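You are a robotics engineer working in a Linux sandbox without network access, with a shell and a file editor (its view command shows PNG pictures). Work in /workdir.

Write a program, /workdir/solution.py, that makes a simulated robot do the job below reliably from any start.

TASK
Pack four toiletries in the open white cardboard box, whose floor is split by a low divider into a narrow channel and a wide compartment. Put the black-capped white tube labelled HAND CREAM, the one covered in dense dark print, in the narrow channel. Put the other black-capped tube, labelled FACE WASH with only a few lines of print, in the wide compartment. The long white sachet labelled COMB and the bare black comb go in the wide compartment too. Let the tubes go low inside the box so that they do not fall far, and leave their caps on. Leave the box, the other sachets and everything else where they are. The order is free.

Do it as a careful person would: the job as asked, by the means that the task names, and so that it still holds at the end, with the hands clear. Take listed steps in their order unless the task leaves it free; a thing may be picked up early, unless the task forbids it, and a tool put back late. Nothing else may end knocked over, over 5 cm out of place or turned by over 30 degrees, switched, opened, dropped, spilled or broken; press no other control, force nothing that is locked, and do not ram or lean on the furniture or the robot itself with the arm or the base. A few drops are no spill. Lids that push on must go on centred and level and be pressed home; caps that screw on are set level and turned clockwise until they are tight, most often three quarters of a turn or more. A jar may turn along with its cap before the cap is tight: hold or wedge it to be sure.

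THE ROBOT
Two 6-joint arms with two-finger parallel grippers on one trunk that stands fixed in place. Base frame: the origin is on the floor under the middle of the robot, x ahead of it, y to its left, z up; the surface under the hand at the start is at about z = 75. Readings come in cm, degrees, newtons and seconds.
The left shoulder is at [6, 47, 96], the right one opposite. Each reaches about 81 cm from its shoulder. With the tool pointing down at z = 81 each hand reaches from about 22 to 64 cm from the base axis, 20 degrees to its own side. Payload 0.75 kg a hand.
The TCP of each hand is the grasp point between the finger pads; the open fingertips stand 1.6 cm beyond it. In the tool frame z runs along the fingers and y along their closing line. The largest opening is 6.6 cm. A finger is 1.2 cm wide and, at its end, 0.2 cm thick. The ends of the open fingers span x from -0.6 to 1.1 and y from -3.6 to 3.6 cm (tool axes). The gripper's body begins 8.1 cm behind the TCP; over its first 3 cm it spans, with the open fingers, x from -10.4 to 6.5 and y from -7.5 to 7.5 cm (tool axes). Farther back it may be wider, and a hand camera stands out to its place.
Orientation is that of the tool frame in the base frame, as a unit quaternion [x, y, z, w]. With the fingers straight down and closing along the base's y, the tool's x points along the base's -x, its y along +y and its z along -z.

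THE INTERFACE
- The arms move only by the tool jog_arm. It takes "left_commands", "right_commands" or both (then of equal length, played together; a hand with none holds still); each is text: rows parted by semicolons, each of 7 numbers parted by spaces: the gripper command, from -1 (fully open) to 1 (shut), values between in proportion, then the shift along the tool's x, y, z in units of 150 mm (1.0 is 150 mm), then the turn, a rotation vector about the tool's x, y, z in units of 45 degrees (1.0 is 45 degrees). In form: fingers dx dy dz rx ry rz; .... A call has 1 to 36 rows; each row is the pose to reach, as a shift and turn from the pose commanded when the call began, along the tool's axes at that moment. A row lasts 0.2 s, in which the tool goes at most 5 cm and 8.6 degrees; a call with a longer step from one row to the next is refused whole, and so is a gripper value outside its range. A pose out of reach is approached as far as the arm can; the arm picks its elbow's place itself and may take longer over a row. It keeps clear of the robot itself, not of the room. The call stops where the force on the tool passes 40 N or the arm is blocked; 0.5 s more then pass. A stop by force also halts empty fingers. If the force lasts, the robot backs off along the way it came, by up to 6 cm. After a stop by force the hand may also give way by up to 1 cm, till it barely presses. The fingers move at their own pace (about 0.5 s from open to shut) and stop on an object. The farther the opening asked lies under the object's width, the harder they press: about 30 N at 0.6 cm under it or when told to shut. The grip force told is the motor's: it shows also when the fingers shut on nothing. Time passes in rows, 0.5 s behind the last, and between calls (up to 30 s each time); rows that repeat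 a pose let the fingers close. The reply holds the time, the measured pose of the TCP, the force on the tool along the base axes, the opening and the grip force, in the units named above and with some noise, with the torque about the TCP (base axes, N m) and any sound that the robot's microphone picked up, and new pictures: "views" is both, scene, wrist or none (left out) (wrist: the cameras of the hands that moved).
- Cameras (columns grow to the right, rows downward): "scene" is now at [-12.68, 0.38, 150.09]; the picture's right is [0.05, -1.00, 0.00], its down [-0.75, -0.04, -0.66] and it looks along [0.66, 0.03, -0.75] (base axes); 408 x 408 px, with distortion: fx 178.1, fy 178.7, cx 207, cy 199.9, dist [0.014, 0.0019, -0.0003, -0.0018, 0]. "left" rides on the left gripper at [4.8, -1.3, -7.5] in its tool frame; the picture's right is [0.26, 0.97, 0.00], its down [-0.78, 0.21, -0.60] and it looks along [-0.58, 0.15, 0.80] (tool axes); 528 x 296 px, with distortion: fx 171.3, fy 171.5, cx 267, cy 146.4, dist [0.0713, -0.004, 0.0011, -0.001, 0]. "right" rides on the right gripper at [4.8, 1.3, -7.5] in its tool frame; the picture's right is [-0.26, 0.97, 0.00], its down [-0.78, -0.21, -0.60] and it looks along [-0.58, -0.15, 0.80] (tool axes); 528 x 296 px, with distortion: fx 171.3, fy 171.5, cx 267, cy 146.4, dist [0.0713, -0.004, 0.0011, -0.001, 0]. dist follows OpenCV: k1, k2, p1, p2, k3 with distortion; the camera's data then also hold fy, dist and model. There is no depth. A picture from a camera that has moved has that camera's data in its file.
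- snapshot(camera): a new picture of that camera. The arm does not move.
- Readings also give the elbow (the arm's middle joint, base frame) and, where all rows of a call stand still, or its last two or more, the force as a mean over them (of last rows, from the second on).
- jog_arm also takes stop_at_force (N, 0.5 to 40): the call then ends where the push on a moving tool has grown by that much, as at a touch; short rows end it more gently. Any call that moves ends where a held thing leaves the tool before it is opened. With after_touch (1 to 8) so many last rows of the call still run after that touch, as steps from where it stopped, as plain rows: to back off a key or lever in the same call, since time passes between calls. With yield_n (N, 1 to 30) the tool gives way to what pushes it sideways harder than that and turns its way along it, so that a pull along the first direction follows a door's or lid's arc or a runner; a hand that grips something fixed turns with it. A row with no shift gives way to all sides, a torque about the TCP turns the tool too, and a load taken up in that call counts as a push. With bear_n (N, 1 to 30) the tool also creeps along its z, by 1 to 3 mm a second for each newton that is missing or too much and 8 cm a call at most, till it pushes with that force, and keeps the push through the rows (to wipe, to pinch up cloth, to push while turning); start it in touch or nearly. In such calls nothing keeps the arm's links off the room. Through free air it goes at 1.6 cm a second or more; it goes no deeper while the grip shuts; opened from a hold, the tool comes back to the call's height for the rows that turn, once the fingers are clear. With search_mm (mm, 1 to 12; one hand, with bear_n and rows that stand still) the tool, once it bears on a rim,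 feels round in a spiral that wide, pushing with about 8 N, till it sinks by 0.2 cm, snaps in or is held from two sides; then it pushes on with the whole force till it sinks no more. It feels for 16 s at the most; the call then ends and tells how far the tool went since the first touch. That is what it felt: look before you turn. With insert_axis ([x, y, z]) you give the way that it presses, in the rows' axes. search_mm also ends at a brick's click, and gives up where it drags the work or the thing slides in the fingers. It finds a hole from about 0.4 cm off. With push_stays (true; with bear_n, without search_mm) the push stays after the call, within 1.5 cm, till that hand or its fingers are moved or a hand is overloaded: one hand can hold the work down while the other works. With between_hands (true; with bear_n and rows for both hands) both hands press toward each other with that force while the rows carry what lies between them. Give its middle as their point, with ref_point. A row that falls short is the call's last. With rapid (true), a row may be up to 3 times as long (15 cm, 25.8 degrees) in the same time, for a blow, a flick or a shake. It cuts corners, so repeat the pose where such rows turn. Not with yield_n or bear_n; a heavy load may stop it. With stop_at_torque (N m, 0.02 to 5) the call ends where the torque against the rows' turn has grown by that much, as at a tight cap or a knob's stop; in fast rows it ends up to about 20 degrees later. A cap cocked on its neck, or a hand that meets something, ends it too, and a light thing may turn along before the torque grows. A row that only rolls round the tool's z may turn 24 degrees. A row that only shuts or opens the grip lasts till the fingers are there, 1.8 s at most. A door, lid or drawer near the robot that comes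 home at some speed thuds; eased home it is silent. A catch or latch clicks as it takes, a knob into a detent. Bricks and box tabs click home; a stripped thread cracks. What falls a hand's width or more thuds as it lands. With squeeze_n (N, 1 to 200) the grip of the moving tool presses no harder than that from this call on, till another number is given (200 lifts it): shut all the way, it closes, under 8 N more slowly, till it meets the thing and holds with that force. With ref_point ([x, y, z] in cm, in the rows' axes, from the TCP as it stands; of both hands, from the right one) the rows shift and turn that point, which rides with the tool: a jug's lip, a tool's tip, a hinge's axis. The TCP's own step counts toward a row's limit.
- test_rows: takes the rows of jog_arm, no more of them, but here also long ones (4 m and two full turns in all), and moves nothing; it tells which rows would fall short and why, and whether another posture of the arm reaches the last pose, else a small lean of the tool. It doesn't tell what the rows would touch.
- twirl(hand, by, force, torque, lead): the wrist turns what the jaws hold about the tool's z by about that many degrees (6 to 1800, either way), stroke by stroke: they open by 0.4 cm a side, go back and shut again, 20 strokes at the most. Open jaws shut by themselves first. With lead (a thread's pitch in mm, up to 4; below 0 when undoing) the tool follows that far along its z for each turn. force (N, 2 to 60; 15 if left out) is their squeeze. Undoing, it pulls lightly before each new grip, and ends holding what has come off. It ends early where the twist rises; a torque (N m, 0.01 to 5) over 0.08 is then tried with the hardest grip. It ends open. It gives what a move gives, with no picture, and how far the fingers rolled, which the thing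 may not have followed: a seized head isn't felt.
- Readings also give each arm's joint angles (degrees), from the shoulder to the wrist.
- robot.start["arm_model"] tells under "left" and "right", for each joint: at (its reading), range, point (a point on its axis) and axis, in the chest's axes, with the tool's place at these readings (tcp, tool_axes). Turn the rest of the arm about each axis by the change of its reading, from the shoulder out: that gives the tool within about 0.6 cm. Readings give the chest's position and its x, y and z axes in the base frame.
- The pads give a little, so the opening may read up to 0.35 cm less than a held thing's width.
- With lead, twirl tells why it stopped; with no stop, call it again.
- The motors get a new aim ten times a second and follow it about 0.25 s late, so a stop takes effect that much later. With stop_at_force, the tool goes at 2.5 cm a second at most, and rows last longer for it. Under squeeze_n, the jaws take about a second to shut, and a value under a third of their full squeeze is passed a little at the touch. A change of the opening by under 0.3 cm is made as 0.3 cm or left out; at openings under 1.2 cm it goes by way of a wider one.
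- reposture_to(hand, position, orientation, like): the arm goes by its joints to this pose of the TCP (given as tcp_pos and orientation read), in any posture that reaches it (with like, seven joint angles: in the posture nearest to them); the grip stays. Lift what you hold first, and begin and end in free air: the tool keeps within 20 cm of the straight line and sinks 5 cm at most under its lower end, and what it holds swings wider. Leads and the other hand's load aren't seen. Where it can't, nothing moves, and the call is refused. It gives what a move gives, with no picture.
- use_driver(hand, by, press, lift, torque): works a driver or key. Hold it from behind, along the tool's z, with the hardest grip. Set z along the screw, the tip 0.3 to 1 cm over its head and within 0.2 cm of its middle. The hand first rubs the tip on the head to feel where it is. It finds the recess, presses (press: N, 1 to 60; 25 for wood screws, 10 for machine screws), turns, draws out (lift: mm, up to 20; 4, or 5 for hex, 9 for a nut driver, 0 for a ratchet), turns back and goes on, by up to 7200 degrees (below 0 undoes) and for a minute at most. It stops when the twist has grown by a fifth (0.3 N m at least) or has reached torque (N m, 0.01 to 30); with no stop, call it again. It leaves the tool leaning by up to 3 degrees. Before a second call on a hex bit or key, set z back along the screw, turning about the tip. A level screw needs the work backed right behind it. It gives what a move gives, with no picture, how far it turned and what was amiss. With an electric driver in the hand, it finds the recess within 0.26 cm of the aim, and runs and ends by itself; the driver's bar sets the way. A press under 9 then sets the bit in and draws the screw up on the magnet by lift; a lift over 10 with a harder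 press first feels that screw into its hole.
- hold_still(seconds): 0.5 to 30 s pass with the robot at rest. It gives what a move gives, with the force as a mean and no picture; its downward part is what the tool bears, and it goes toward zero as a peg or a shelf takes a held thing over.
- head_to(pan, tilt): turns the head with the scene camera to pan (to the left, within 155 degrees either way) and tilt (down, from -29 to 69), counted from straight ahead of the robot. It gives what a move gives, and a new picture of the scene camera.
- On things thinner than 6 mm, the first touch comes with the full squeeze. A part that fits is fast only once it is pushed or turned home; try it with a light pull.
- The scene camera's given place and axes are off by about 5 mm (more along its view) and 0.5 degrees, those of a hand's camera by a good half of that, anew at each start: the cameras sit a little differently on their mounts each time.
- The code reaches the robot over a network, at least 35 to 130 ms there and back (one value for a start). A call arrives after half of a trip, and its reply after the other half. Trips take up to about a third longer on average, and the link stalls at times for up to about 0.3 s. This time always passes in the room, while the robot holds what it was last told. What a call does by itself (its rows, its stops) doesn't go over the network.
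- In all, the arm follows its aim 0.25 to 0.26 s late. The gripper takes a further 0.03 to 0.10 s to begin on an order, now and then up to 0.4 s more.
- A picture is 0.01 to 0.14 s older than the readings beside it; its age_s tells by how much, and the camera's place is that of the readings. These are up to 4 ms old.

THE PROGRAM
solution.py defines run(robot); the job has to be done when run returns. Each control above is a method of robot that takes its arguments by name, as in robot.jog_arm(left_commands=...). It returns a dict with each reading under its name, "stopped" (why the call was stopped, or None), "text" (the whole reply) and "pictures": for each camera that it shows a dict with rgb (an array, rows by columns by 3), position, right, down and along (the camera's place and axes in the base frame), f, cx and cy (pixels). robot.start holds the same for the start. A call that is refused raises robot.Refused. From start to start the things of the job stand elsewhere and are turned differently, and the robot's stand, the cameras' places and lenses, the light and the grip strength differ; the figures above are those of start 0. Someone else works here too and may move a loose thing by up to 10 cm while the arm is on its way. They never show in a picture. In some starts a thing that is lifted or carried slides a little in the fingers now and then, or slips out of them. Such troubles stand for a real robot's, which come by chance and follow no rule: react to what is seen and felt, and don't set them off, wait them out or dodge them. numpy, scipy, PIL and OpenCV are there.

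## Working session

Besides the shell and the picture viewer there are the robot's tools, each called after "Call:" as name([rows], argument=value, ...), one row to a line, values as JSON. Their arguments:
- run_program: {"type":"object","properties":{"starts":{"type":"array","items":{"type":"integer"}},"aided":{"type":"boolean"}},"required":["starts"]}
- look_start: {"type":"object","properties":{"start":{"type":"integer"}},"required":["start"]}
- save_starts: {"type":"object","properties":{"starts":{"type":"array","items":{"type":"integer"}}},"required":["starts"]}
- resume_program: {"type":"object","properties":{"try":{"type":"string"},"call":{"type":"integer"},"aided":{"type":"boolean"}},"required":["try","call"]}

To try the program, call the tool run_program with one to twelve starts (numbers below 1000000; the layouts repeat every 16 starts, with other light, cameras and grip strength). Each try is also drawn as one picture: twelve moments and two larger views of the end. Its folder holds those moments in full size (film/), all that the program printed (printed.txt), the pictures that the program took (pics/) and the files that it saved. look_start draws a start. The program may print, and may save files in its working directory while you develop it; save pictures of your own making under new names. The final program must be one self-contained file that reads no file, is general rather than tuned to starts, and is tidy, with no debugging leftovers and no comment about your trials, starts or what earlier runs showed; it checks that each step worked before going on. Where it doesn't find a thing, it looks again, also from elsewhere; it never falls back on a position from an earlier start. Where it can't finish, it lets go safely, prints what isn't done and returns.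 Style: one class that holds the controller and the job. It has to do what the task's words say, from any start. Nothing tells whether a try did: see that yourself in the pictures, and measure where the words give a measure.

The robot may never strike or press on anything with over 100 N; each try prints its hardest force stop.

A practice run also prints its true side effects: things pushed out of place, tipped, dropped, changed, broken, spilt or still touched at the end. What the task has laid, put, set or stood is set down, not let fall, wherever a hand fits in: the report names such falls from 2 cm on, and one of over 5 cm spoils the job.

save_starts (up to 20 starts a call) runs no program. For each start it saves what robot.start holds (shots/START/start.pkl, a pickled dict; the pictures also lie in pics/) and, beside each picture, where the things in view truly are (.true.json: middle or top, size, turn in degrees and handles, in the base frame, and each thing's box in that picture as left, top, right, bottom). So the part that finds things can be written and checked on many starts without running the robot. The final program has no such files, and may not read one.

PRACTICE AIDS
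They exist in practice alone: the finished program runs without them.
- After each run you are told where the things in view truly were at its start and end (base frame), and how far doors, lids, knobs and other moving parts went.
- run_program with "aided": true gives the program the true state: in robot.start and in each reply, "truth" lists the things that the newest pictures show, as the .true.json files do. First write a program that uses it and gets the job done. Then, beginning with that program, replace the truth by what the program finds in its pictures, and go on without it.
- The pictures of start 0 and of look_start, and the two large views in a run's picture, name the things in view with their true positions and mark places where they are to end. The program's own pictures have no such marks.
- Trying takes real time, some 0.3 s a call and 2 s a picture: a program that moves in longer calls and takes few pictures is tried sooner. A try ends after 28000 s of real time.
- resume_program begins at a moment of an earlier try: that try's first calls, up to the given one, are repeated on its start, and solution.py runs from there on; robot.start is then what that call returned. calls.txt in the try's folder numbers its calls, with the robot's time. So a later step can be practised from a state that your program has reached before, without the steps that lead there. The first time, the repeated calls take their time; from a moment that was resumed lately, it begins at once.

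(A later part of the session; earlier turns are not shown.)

View /workdir/runs/008_start1/film.png

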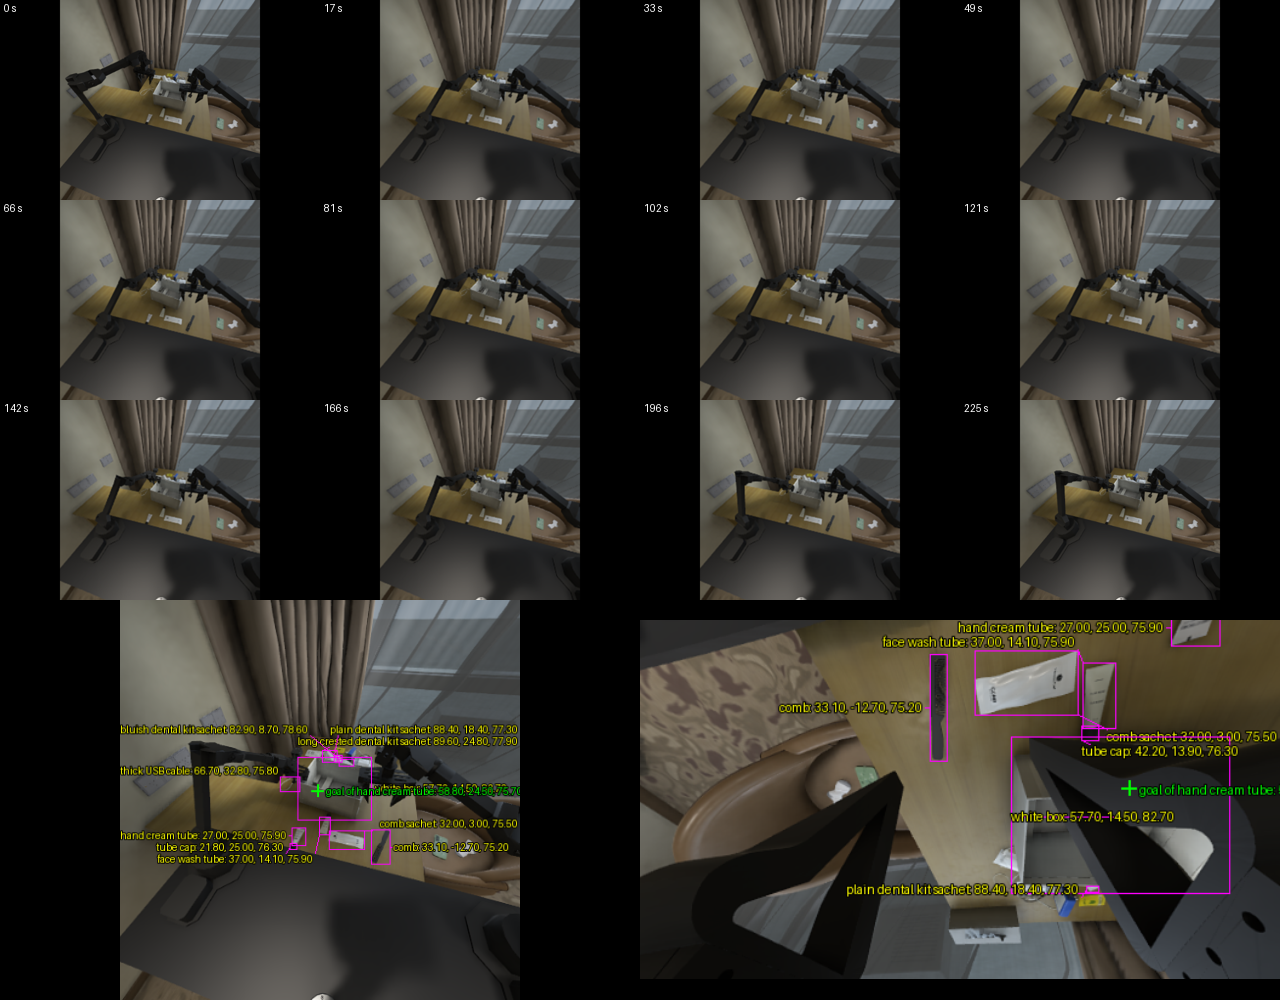

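```bash
cd /workdir; ls runs/008_start1; cat solution.py; head -20 runs/008_start1/calls.txt; wc -l src/*.py dev/wrap.py
```

```text
calls.txt
exp.pkl
film
film.png
pics
printed.txt
solution.py
import itertools

import cv2
import numpy as np
from scipy import ndimage
from scipy.spatial.transform import Rotation

TABLE_Z = 75.0
DOWN = np.diag([-1.0, 1.0, -1.0])
SIDE = {"left": 1, "right": -1}

# The box: x away from the robot, y to the left, origin under its middle.
BOX_OUT = np.array([11.7, 15.7])
BOX_IN = np.array([11.1, 15.1])
RIM = 15.0
FLOOR = 0.3
DIVIDER = ((-11.1, 4.3, FLOOR), (11.1, 8.15, 2.55))
BLOCKS = (DIVIDER,
          ((-11.1, 11.9, FLOOR), (-2.3, 15.1, 2.6)),
          ((3.8, 11.9, FLOOR), (11.1, 15.1, 2.6)),
          ((-11.1, -15.1, FLOOR), (11.1, -10.6, 2.3)))
WALLS = (((-11.7, -15.7, 0), (-11.1, 15.7, RIM)), ((11.1, -15.7, 0), (11.7, 15.7, RIM)),
         ((-11.7, -15.7, 0), (11.7, -15.1, RIM)), ((-11.7, 15.1, 0), (11.7, 15.7, RIM)))


# ---------------------------------------------------------------- poses

def turn(axes, *angles):
    """Product of turns about the named axes; arrays of angles give a stack."""
    out = np.eye(3)
    for axis, angle in zip(axes, angles):
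        i, j, k = np.roll((0, 1, 2), -"xyz".index(axis))
        c, s = np.cos(np.radians(angle)), np.sin(np.radians(angle))
        step = np.zeros(np.shape(c) + (3, 3))
        step[..., i, i], step[..., j, j], step[..., k, k], step[..., j, k], step[..., k, j] = 1, c, c, -s, s
        out = out @ step
    return out


def vector(x, y, z):
    return np.stack(np.broadcast_arrays(x, y, z), -1).astype(float)


def excess(x):
    return np.maximum(x, 0)


def pose(position=(0, 0, 0), rotation=np.eye(3)):
    """4 x 4 transform, or a stack of them."""
    position, rotation = np.asarray(position, float), np.asarray(rotation, float)
    out = np.zeros(np.broadcast_shapes(position.shape[:-1], rotation.shape[:-2]) + (4, 4))
    out[..., :3, :3], out[..., :3, 3], out[..., 3, 3] = rotation, position, 1
    return out


def flat_pose(x, y, yaw, z=TABLE_Z):
    return pose(vector(x, y, z), turn("z", yaw))


def inv(t):
    back = np.swapaxes(t[..., :3, :3], -1, -2)
    return pose(-(back @ t[..., :3, 3:])[..., 0], back)


def apply(t, points):
    return np.asarray(points, float) @ np.swapaxes(t[..., :3, :3], -1, -2) + t[..., None, :3, 3]


def nudged(t, x):
    """Pose t shifted by x[:3] and turned about its own origin by x[3:], in the outer axes."""
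    return pose(t[:3, 3] + x[:3], Rotation.from_rotvec(x[3:6], degrees=True).as_matrix() @ t[:3, :3])


def difference(a, b):
    """The x for which nudged(b, x) is a."""
    spin = Rotation.from_matrix(a[:3, :3] @ b[:3, :3].T).as_rotvec(degrees=True)
    return np.r_[a[:3, 3] - b[:3, 3], spin]


def yaw_of(t):
    return np.degrees(np.arctan2(t[..., 1, 0], t[..., 0, 0]))


def along(a, b, step):
    return np.linspace(a, b, max(2, int(np.ceil(np.linalg.norm(np.subtract(a, b)) / step)) + 1))


# ---------------------------------------------------------------- pictures

def camera_pose(picture):
    axes = np.array([picture["right"], picture["down"], picture["along"]], float).T
    return pose(picture["position"], Rotation.from_matrix(axes).as_matrix())


def project(picture, points):
    """Pixels of points given in the camera's frame, and which of them are in view."""
    depth = np.maximum(points[..., 2], 1e-3)
    x, y = np.clip(points[..., 0] / depth, -2.5, 2.5), np.clip(points[..., 1] / depth, -2.5, 2.5)
    k1, k2, p1, p2, k3 = picture["dist"]
    r2 = np.minimum(x * x + y * y, 4)
    k = 1 + r2 * (k1 + r2 * (k2 + r2 * k3))
    u = picture["cx"] + picture["f"] * (x * k + 2 * p1 * x * y + p2 * (r2 + 2 * x * x))
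    v = picture["cy"] + picture["fy"] * (y * k + p1 * (r2 + 2 * y * y) + 2 * p2 * x * y)
    rows, cols = picture["rgb"].shape[:2]
    return np.stack([u, v], -1), (depth > 0.5) & (u > 1) & (u < cols - 2) & (v > 1) & (v < rows - 2)


def sample(image, uv):
    uv = uv.astype(np.float32).reshape(uv.shape[0], -1, 2)
    return cv2.remap(image, uv[..., 0], uv[..., 1], cv2.INTER_LINEAR, borderMode=cv2.BORDER_REPLICATE)


def channels(picture):
    """Log brightness in blue, where white stands out from wood, and in red, where black does."""
    rgb = cv2.GaussianBlur(picture["rgb"].astype(np.float32), (0, 0), 0.7)
    return np.log(rgb[..., 2] + 20), np.log(rgb[..., 0] + 20)


def edge_points(segments, step):
    """Rows of point, tangent, way to the brighter side, channel, and whether that side is known."""
    rows = []
    for a, b, bright, channel, known in segments:
        tangent = np.subtract(b, a) / np.linalg.norm(np.subtract(b, a))
        line = along(a, b, step)
        rows += [np.r_[p, tangent, bright, channel, known] for p in (line[1:] + line[:-1]) / 2]
    return np.array(rows)


def hidden(points, eye, solids):
    """Which points the axis-parallel solids hide from the eye."""
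    ray = eye - points
    ray = np.where(np.abs(ray) < 1e-9, 1e-9, ray)
    out = np.zeros(len(points), bool)
    for low, high in solids:
        a, b = (np.add(low, 0.03) - points) / ray, (np.subtract(high, 0.03) - points) / ray
        enter, leave = np.minimum(a, b).max(1), np.maximum(a, b).min(1)
        out |= (enter < leave) & (leave > 0) & (enter < 1)
    return out


def linearise(picture, edges, to_camera, x, blocked):
    """Pixels, normals and normal flow per parameter of those edge points that can be seen."""
    here = to_camera(x)
    uv, seen = project(picture, apply(here, edges[:, :3]))
    tangent = project(picture, apply(here, edges[:, :3] + 0.05 * edges[:, 3:6]))[0] - uv
    length = np.linalg.norm(tangent, axis=1)
    tangent /= length[:, None] + 1e-9
    normal = tangent[:, ::-1] * [1, -1]
    side = project(picture, apply(here, edges[:, :3] + 0.05 * edges[:, 6:9]))[0] - uv
    normal *= np.where((side * normal).sum(1) < 0, -1, 1)[:, None]
    flow = np.stack([((project(picture, apply(to_camera(x + 0.01 * e), edges[:, :3]))[0] - uv) * normal).sum(1)
                     for e in np.eye(len(x))], 1) / 0.01
    seen &= length > 0.02
    seen &= sample(blocked, uv)[:, 0] < 0.5
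    return edges[seen], uv[seen], tangent[seen], normal[seen], flow[seen]


def edge_strength(planes, blocked, edges, uv, tangent, normal, reach):
    """Contrast of the wanted kind at each pixel's step along every point's normal."""
    steps = np.arange(-reach - 1, reach + 2)
    line = uv[:, None] + steps[None, :, None] * normal[:, None]
    profiles = [sum(sample(plane, line + k * tangent[:, None]) for k in (-2, -1, 0, 1, 2)) / 5 for plane in planes]
    profile = np.where(edges[:, 9:10] > 0, profiles[1], profiles[0])
    slope = (profile[:, 2:] - profile[:, :-2]) / 2
    slope = np.where(edges[:, 10:11] > 0, np.maximum(slope, 0), np.abs(slope))
    return slope * (sample(blocked, line[:, 1:-1]) < 0.5)


def register(picture, model, to_camera, sigma, blocked=None, search=40):
    """Fit model edges to a picture.

    to_camera(x) takes the model into the camera's frame, sigma is the prior spread of x about
    zero and model(eye) gives the edge points. Returns x, its information matrix and the share of
    the points that lie on an edge.
    """
    sigma = np.asarray(sigma, float)
    planes = channels(picture)
    blocked = np.zeros(planes[0].shape, np.float32) if blocked is None else blocked
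    rng = np.random.default_rng(0)
    x = np.zeros(len(sigma))
    prior = np.diag(sigma ** -2)

    def visible(x):
        return linearise(picture, model(inv(to_camera(x))[:3, 3]), to_camera, x, blocked)

    for reach, spread in ((search, 1.0), (search // 3, 0.4)) if search else ():
        edges, uv, tangent, normal, flow = visible(x)
        if len(edges) < 12:
            return x, prior, 0.0
        table = np.tanh(edge_strength(planes, blocked, edges, uv, tangent, normal, reach) / 0.03)
        table -= ndimage.uniform_filter1d(table, 15, axis=1)
        trials = rng.normal(size=(3000, len(x))) * sigma * spread
        for blur in reach * np.array([0.1, 0.08, 0.06, 0.045, 0.03, 0.02]):
            soft = ndimage.gaussian_filter1d(table, max(blur, 0.7), axis=1) * max(blur, 1)
            soft[:, [0, -1]] = 0
            index = np.clip(np.rint(trials @ flow.T).astype(int) + reach, 0, 2 * reach)
            score = soft[np.arange(len(edges)), index].mean(1) - 0.004 * (((x + trials) / sigma) ** 2).sum(1)
            elite = trials[np.argsort(-score)[:60]]
            scatter = np.linalg.cholesky(np.linalg.inv(flow.T @ flow / len(flow) / (1.5 * blur) ** 2
                                                       + prior / (0.4 * spread) ** 2))
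            trials = np.vstack([elite, np.repeat(elite, 40, 0) + rng.normal(size=(2400, len(x))) @ scatter.T])
        x = x + elite[0]

    for reach in (5, 4, 3, 3, 3):
        edges, uv, tangent, normal, flow = visible(x)
        if len(edges) < 12:
            return x, prior, 0.0
        table = edge_strength(planes, blocked, edges, uv, tangent, normal, reach)
        steps = np.arange(-reach, reach + 1)
        peak = np.argmax(table * np.exp(-0.5 * (steps / reach) ** 2), 1).clip(1, 2 * reach - 1)
        before, top, after = (table[np.arange(len(peak)), peak + k] for k in (-1, 0, 1))
        offset = steps[peak] + np.clip(0.5 * (after - before) / np.maximum(2 * top - before - after, 1e-6), -1, 1)
        found = (top > 0.01) & (top >= before) & (top >= after)
        step = np.zeros(len(x))
        for _ in range(4):
            miss = offset - flow @ step
            weight = found * np.tanh(top / 0.04) / (1 + miss ** 2) / 6
            information = flow.T @ (flow * weight[:, None]) + prior
            step = np.linalg.solve(information, flow.T @ (weight * offset) - prior @ x)
        x = x + step
    return x, information, float(np.mean(found & (np.abs(miss) < 1.5)))


def box_segments():
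    """The edges of the box, each with the way to its brighter side where that is known."""
    out = []
    corners = np.array([(1, 1), (-1, 1), (-1, -1), (1, -1)])
    for a, b in zip(corners, np.roll(corners, -1, 0)):
        outward = np.r_[(a + b) / 2, 0]
        out.append((np.r_[a * BOX_OUT, RIM], np.r_[b * BOX_OUT, RIM], -outward, 0, 1))
        out.append((np.r_[a * BOX_IN, RIM], np.r_[b * BOX_IN, RIM], outward, 0, 1))
        out.append((np.r_[a * BOX_OUT, 0], np.r_[b * BOX_OUT, 0], (0, 0, 1), 0, 1))
        out.append((np.r_[a * BOX_OUT, 0], np.r_[a * BOX_OUT, RIM], -outward, 0, 0))
        out.append((np.r_[a * BOX_IN, 2.6], np.r_[a * BOX_IN, RIM], outward, 0, 0))
    for (x0, y0, _), (x1, y1, z) in BLOCKS:
        for y, way in ((y0, 1), (y1, -1)):
            if abs(y) < BOX_IN[1]:
                out.append(((x0, y, z), (x1, y, z), (0, way, 0), 0, 1))
        for x, way in ((x0, 1), (x1, -1)):
            out.append(((x, y0, z), (x, y1, z), (way, 0, 0), 0, 1))
    return out


BOX_EDGES = edge_points(box_segments(), 0.7)


def box_model(eye):
    return BOX_EDGES[~hidden(BOX_EDGES[:, :3], eye, WALLS + BLOCKS)]


def finger_edges(gap):
    """The outline of the fingertips in the tool's frame, as a hand's camera sees it."""
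    half, out = gap / 2, []
    for s in (-1, 1):
        out.append(((-0.1, s * half, 1.6), (-2.06, s * (half + 0.6), -3), (-1, -s, 0), 1, 1))
        out.append(((-0.1, s * half, 1.6), (0.84, s * half, 1.6), (0, -s, 0.5), 1, 1))
        out.append(((0.84, s * (half + 0.25), 1.6), (1.49, s * (half + 1.52), -1.5), (1, 0, 0.3), 1, 1))
    return edge_points(out, 0.15)


def finger_slices(gap, side):
    """Corners of a finger's cross-sections from its tip to the rail: z, x from and to, y from and to."""
    slices = ((1.6, -0.3, 0.85, 0, 0.25), (-3, -2.1, 1.85, 0.4, 2.2), (-4.1, -2.5, 2.9, 0.5, 2.6),
              (-5.2, -2.8, 3.25, 0.6, 2.8), (-6, -2.4, 2.6, 0.7, 2.8), (-7.5, -1.7, 2.2, 0.7, 2.8))
    return np.array([[(x, side * (gap / 2 + y), z) for x, y in ((x0, y0), (x1, y0), (x1, y1), (x0, y1))]
                     for z, x0, x1, y0, y1 in slices])


def silhouette(picture, to_camera, solids, grow):
    """Mask of convex solids, each given by its corners."""
    mask = np.zeros(picture["rgb"].shape[:2], np.uint8)
    for corners in solids:
        a, b = np.triu_indices(len(corners), 1)
        points = apply(to_camera, np.linspace(corners[a], corners[b], 12).reshape(-1, 3))
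        points = points[points[:, 2] > 0.4 * np.abs(points[:, :2]).max(1)]
        if len(points) > 2:
            cv2.fillConvexPoly(mask, cv2.convexHull(np.rint(project(picture, points)[0]).astype(np.int32)), 1)
    return cv2.dilate(mask, np.ones((2 * grow + 1, 2 * grow + 1), np.uint8)).astype(np.float32)


def finger_mask(picture, mount, gap):
    parts = [slices[i:i + 2].reshape(-1, 3) for slices in (finger_slices(gap, 1), finger_slices(gap, -1))
             for i in range(len(slices) - 1)]
    return silhouette(picture, inv(mount), parts, 4)


# ---------------------------------------------------------------- the things

def sections(rows):
    rows = np.array(rows, float)
    x = along(rows[0, 0], rows[-1, 0], 0.35)
    return np.stack([np.interp(x, rows[:, 0], column) for column in rows.T], 1)


# Oval cross-sections of each thing as it lies: x, middle y and z, half width, half thickness, blackness.
SHAPES = {
    "tube": sections([(-6.1, 0, 1.31, 1.2, 1.2, 1), (-4.3, 0, 1.2, 1.2, 1.2, 1), (-4.2, 0, 1.19, 1.2, 1.17, 0),
                      (0, 0, 0.9, 1.54, 0.9, 0), (3, 0, 0.69, 1.78, 0.5, 0), (5.05, 0, 0.55, 1.95, 0.08, 0)]),
    "sachet": sections([(-8, 0, 0.45, 2.8, 0.05, 0), (-6, 0, 0.45, 2.72, 0.42, 0),
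                        (6, 0, 0.45, 2.72, 0.42, 0), (8, 0, 0.45, 2.8, 0.05, 0)]),
    "comb": sections([(-9.1, 0.2, 0.2, 1.0, 0.2, 1), (-8.4, 0.15, 0.2, 1.1, 0.2, 1), (-4.4, 0.15, 0.2, 1.1, 0.2, 1),
                      (-1.3, 0.4, 0.2, 0.85, 0.2, 1), (0, 0, 0.2, 1.25, 0.2, 1), (9.1, 0, 0.2, 1.25, 0.2, 1)]),
}
SHOULDER_X = -4.25
KIND = {"hand cream": "tube", "face wash": "tube", "sachet": "sachet", "comb": "comb"}


def section_at(kind, x):
    return np.stack([np.interp(x, SHAPES[kind][:, 0], column) for column in SHAPES[kind].T], -1)


def surface(rows, angles):
    """Points round cross-sections, the angles counted from +y toward +z."""
    x, y, z, a, b = (rows[..., k, None] for k in range(5))
    angles = np.radians(angles)
    return np.stack(np.broadcast_arrays(x, y + a * np.cos(angles), z + b * np.sin(angles)), -1).reshape(-1, 3)


HULLS = {kind: surface(section_at(kind, np.linspace(rows[0, 0], rows[-1, 0], 7)), np.arange(0, 360, 60))
         for kind, rows in SHAPES.items()}


def outline(kind, eye):
    """Edge points of a thing as seen from a point of its own frame."""
    rows = SHAPES[kind]
    x, y, z, a, b, black = rows.T
    black = np.rint(black)
    curves = []
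    for side in (-1, 1):
        normal = side * np.c_[0 * x, eye[2] - z, y - eye[1]]
        normal /= np.linalg.norm(normal, axis=1)[:, None]
        reach = normal[:, 1:] * np.c_[a, b]
        points = np.c_[x, np.c_[y, z] + reach * np.c_[a, b] / np.linalg.norm(reach, axis=1)[:, None]]
        curves.append((points, normal * (2 * black - 1)[:, None], black))
    facing = np.degrees(np.arctan2(eye[2] - z[0], eye[1] - y[0]))
    ends = [(rows[0], -1, eye[0] < x[0]), (rows[-1], 1, eye[0] > x[-1])]
    if kind == "tube":
        ends.append((np.r_[section_at(kind, SHOULDER_X)[:5], 0], -1, False))
    for row, way, open_end in ends:
        count = int(2 * row[3] / 0.25)
        if row[4] > 0.5:
            points = surface(row, facing + 180 * open_end + np.linspace(-60, 60, count))
        else:
            points = row[:3] + np.outer(np.linspace(-0.85, 0.85, count), (0, row[3], 0))
        curves.append((points, np.tile((way * (2 * row[5] - 1), 0, 0), (count, 1)), np.full(count, row[5])))
    out = []
    for points, bright, channel in curves:
        tangent = np.gradient(points, axis=0)
        out.append(np.c_[points, tangent / np.linalg.norm(tangent, axis=1)[:, None], bright, channel, 1 + 0 * channel])
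    return np.vstack(out)


def thing_mask(picture, to_camera, kind):
    return silhouette(picture, to_camera, [HULLS[kind]], 5)


def box_mask(picture, to_camera):
    corners = np.array(list(itertools.product(*zip(np.r_[-BOX_OUT, 0], np.r_[BOX_OUT, RIM]))))
    return silhouette(picture, to_camera, [corners], 0)


def search(picture, camera, edges, low, high, yaws, blocked=None, cell=0.3):
    """Try an outline at every place of a level patch and at every turn.

    camera is the camera's pose in the patch's frame, whose z = 0 is what the thing stands on.
    Returns the separate best matches as (score, x, y, yaw), the best first.
    """
    pad = int(np.linalg.norm(edges[:, :2], axis=1).max() / cell) + 2
    xs, ys = (np.arange(a - pad * cell, b + pad * cell, cell) for a, b in zip(low, high))
    grid = np.stack(np.meshgrid(xs, ys, [0.0], indexing="ij"), -1)[:, :, 0]
    planes = channels(picture)
    blocked = np.zeros(planes[0].shape, np.float32) if blocked is None else blocked
    kinds, group = np.unique(np.rint(np.c_[edges[:, 6:10], edges[:, 2] / RIM]), axis=0, return_inverse=True)
    layers = []
    for k, kind in enumerate(kinds):
        uv, seen = project(picture, apply(inv(camera), grid + (0, 0, edges[group == k, 2].mean())))
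        seen = (seen & (sample(blocked, uv) < 0.5)).astype(np.float32)
        slopes = np.gradient(cv2.GaussianBlur(sample(planes[int(kind[3])], uv), (0, 0), 0.8), cell)
        layers.append((slopes, cv2.erode(seen, np.ones((3, 3)))))
    size = len(xs) - 2 * pad, len(ys) - 2 * pad
    best, best_yaw = np.full(size, -1, np.float32), np.zeros(size)
    for yaw in yaws:
        rotation = turn("z", yaw)
        cells = np.rint(edges[:, :3] @ rotation[:2].T / cell).astype(int) + pad
        total, count = np.zeros((2, 2, *size), np.float32)
        for k, ((dx, dy), seen) in enumerate(layers):
            way = (rotation @ kinds[k, :3]).astype(np.float32)
            across = np.abs(dx * way[1] - dy * way[0])
            fit = np.tanh((dx * way[0] + dy * way[1] - 0.5 * across) / 0.12) * seen
            for (i, j), side in zip(cells[group == k], edges[group == k, 1] > 0):
                total[int(side)] += fit[i:i + size[0], j:j + size[1]]
                count[int(side)] += seen[i:i + size[0], j:j + size[1]]
        halves = total / np.maximum(count, 0.35 * len(edges))
        score = (halves.min(0) + halves.mean(0)) / 2
        best_yaw[score > best] = yaw
        best = np.maximum(best, score)
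    peaks = np.argwhere(best == ndimage.maximum_filter(best, int(5 / cell)))
    return sorted(((float(best[i, j]), xs[i + pad], ys[j + pad], best_yaw[i, j]) for i, j in peaks), reverse=True)[:6]


def print_share(picture, to_camera):
    """How much of a tube's upper face is dark print."""
    rows = section_at("tube", np.linspace(-3.2, 4.2, 90))
    uv, seen = project(picture, apply(to_camera, surface(rows, np.linspace(55, 125, 20))))
    face = sample(channels(picture)[1], uv.reshape(90, 20, 2))
    ink = cv2.morphologyEx(face, cv2.MORPH_CLOSE, np.ones((25, 1))) - face
    return float(ink.ravel()[seen].mean()) if seen.any() else 0.0


# ---------------------------------------------------------------- the arms

UPPER_ARM = np.array([5.955, 0, 30.0])
FOREARM = 30.0
WRIST_TO_TCP = 19.98
REACH = 60.0
WRIST_TO_TOOL = np.array([[0, 0, 1.0], [0, 1, 0], [-1, 0, 0]])
JOINT_LOW = np.array([-150, -90, 20, -115, 12, -166])
JOINT_HIGH = np.array([150, 67, 170, 115, 114, 166])
DECK_X, DECK_Z = 17.5, 83.5
OPEN = 6.6


def shoulder(hand):
    return np.array([6.0, 47.0 * SIDE[hand], 96.0])


def forward(hand, q):
    """The tool's pose at these joint angles."""
    s, q = SIDE[hand], np.moveaxis(q, -1, 0)
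    upper = turn("zy", -s * q[0], q[1])
    fore = upper @ turn("y", q[2] - 90)
    tool = fore @ turn("xyx", -s * q[3], q[4], -s * q[5]) @ WRIST_TO_TOOL
    return pose(shoulder(hand) + upper @ UPPER_ARM + FOREARM * fore[..., 0] + WRIST_TO_TCP * tool[..., 2], tool)


def wrist_of(hand, tool):
    """The wrist as seen from the shoulder."""
    return tool[..., :3, 3] - WRIST_TO_TCP * tool[..., :3, 2] - shoulder(hand)


def joints(hand, tool):
    """The joint angles for this pose of the tool, elbow up and wrist bent down."""
    s, w = SIDE[hand], wrist_of(hand, tool)
    a, b, d = np.linalg.norm(UPPER_ARM), FOREARM, np.linalg.norm(w, axis=-1)
    crook = np.arctan2(UPPER_ARM[0], UPPER_ARM[2])
    at_shoulder = np.arccos(np.clip((a * a + d * d - b * b) / (2 * a * d), -1, 1))
    at_elbow = np.arccos(np.clip((a * a + b * b - d * d) / (2 * a * b), -1, 1))
    heading, lean, bend = np.degrees([np.arctan2(w[..., 1], w[..., 0]), np.arccos(w[..., 2] / d) - crook - at_shoulder,
                                      np.pi + crook - at_elbow])
    m = np.swapaxes(turn("zy", heading, lean + bend - 90), -1, -2) @ tool[..., :3, :3] @ WRIST_TO_TOOL.T
    twist, flex, roll = np.degrees([np.arctan2(m[..., 1, 0], -m[..., 2, 0]), np.arccos(np.clip(m[..., 0, 0], -1, 1)),
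                                    np.arctan2(m[..., 0, 1], m[..., 0, 2])])
    return np.stack([-s * heading, lean, bend, -s * twist, flex, -s * roll], -1)


def strain(hand, tool):
    """How far a pose lies beyond what the arm can do, about in cm."""
    q = joints(hand, tool)
    return (excess(np.linalg.norm(wrist_of(hand, tool), axis=-1) - REACH - 1e-6)
            + 0.2 * (excess(JOINT_LOW - q) + excess(q - JOINT_HIGH)).sum(-1))


def raised(hand, tool, height):
    """The pose so much higher, drawn toward the shoulder as far as reach demands."""
    tool = pose(tool[..., :3, 3] + vector(0, 0, height), tool[..., :3, :3])
    w = wrist_of(hand, tool)
    radius = np.linalg.norm(w[..., :2], axis=-1)
    tool[..., :2, 3] -= w[..., :2] * excess(1 - np.sqrt(excess(REACH ** 2 - w[..., 2] ** 2)) / radius)[..., None]
    return tool


def wire_box(low, high, step=1.2):
    corners = np.array(list(itertools.product(*zip(low, high))), float)
    return np.vstack([along(corners[i], corners[j], step) for i in range(8) for j in range(i) if i ^ j in (1, 2, 4)])


def finger_points(gap):
    lines = [along(a, b, 0.9)[:-1] for side in (-1, 1) for corner in finger_slices(gap, side).swapaxes(0, 1)
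             for a, b in zip(corner, corner[1:])]
    return np.vstack(lines)


def body_points(hand):
    """Rail, both camera housings, motor and wrist, in the tool's frame."""
    y = -1.3 * SIDE[hand]
    return np.unique(np.vstack([
        wire_box((-1.7, -7.5, -10.4), (2.2, 7.5, -7.5), 1.5), wire_box((4.5, y - 0.9, -9.4), (6.5, y + 0.9, -7.3), 2.5),
        wire_box((-10.4, -3, -13.9), (-6, 3, -9.9), 2.5), wire_box((-6, -3, -13), (-3.4, 3, -12), 3),
        wire_box((-3.4, -2.6, -17), (2, 2.6, -10), 2), wire_box((-3, -3, -23), (3, 3, -17), 2)]), axis=0)


BODY = {hand: body_points(hand) for hand in SIDE}


# ---------------------------------------------------------------- room to move

def corner_distance(aside, above):
    return np.hypot(excess(aside), excess(above)) + np.minimum(np.maximum(aside, above), 0)


def clearance(hand, tool, points, box):
    """Least distance of points of the tool, and of the forearm, from the box's walls and the robot's deck."""
    local = inv(box) @ tool
    inside = np.all(np.abs(local[..., :2, 3]) < BOX_IN, -1)[..., None]

    def from_walls(p):
        u, v = np.abs(p[..., 0]), np.abs(p[..., 1])
        aside = np.where(inside, np.minimum(BOX_IN[0] - u, BOX_IN[1] - v), np.maximum(u - BOX_OUT[0], v - BOX_OUT[1]))
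        return corner_distance(aside, p[..., 2] - RIM).min(-1)

    q = joints(hand, tool)
    elbow = shoulder(hand) + turn("zy", -SIDE[hand] * q[..., 0], q[..., 1]) @ UPPER_ARM
    forearm = np.linspace(shoulder(hand) + wrist_of(hand, tool), elbow, 10, axis=-2)
    world = apply(tool, points)
    return np.minimum.reduce([from_walls(apply(local, points)), from_walls(apply(inv(box), forearm)) - 3,
                              corner_distance(world[..., 0] - DECK_X, world[..., 2] - DECK_Z).min(-1) - 0.5])


def solid_distance(points, solids):
    """Least distance of points from solids, each a pose with its low and high corner."""
    least = np.full(points.shape[:-2], 9.0)
    for frame, low, high in solids:
        out = np.abs(apply(inv(frame), points) - np.add(low, high) / 2) - np.subtract(high, low) / 2
        least = np.minimum(least, corner_distance(np.maximum(out[..., 0], out[..., 1]), out[..., 2]).min(-1))
    return least


def crowding(distance, wanted):
    """Cost of having less room than wanted; it grows steeply below half of that."""
    return excess(1 - distance / wanted) ** 2 + 5 * excess(wanted / 2 - distance)

import pickle
def run(robot):
    h='left'; out=[]
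    for q4 in (28,38,55,100):
        q2=(97-q4/2-21) if q4<90 else 25
        q=np.array([15,q2,q4,0,150-q2-q4,15.])
        def reset(q):
            T=forward(h,q)
            r=robot.reposture_to(hand=h,position=T[:3,3].tolist(),orientation=Rotation.from_matrix(T[:3,:3]).as_quat().tolist(),like=np.insert(q,2,0).tolist())
            out.append(('re',q.copy(),{k:v for k,v in r.items() if k.startswith(h) or k in('stopped','time_s')}))
        reset(q)
        for j,st,seq in ((1,.6,(-8,9,-3)),(2,.5,(5,-9,4)),(4,.4,(4,-8,4)),(0,.3,(3,-6,3)),(3,.3,(3,-6,3)),(5,.3,(3,-6,3))):
            if j in (3,5) and q4!=38: continue
            for n in seq:
                for _ in range(abs(n)):
                    q1=q.copy(); q1[j]+=st*np.sign(n)
                    d=inv(forward(h,q))@forward(h,q1)
                    row=np.r_[-1,d[:3,3]/15,Rotation.from_matrix(d[:3,:3]).as_rotvec(degrees=True)/45]
                    r=robot.jog_arm(left_commands=' '.join('%.7f'%v for v in row)); q=q1
                    out.append((j,q.copy(),{k:v for k,v in r.items() if k.startswith(h) or k in('stopped','time_s')}))
                    if r['stopped'] or 'out of reach' in r['text']: reset(q)
    pickle.dump(out,open('exp.pkl','wb'))
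1 1.9 s reposture_to
2 2.6 s jog_arm
3 3.4 s jog_arm
4 4.2 s jog_arm
5 4.9 s jog_arm
6 5.6 s jog_arm
7 6.6 s jog_arm
8 7.3 s jog_arm
9 8.2 s jog_arm
10 8.9 s jog_arm
11 9.7 s jog_arm
12 10.4 s jog_arm
13 11.2 s jog_arm
14 11.9 s jog_arm
15 12.7 s jog_arm
16 13.5 s jog_arm
17 14.5 s jog_arm
18 15.2 s jog_arm
19 16.0 s jog_arm
20 16.7 s jog_arm
  284 src/a_geom.py
  123 src/b_things.py
  123 src/c_arm.py
  180 src/d_plan.py
  465 src/e_job.py
   78 dev/wrap.py
 1253 total
```

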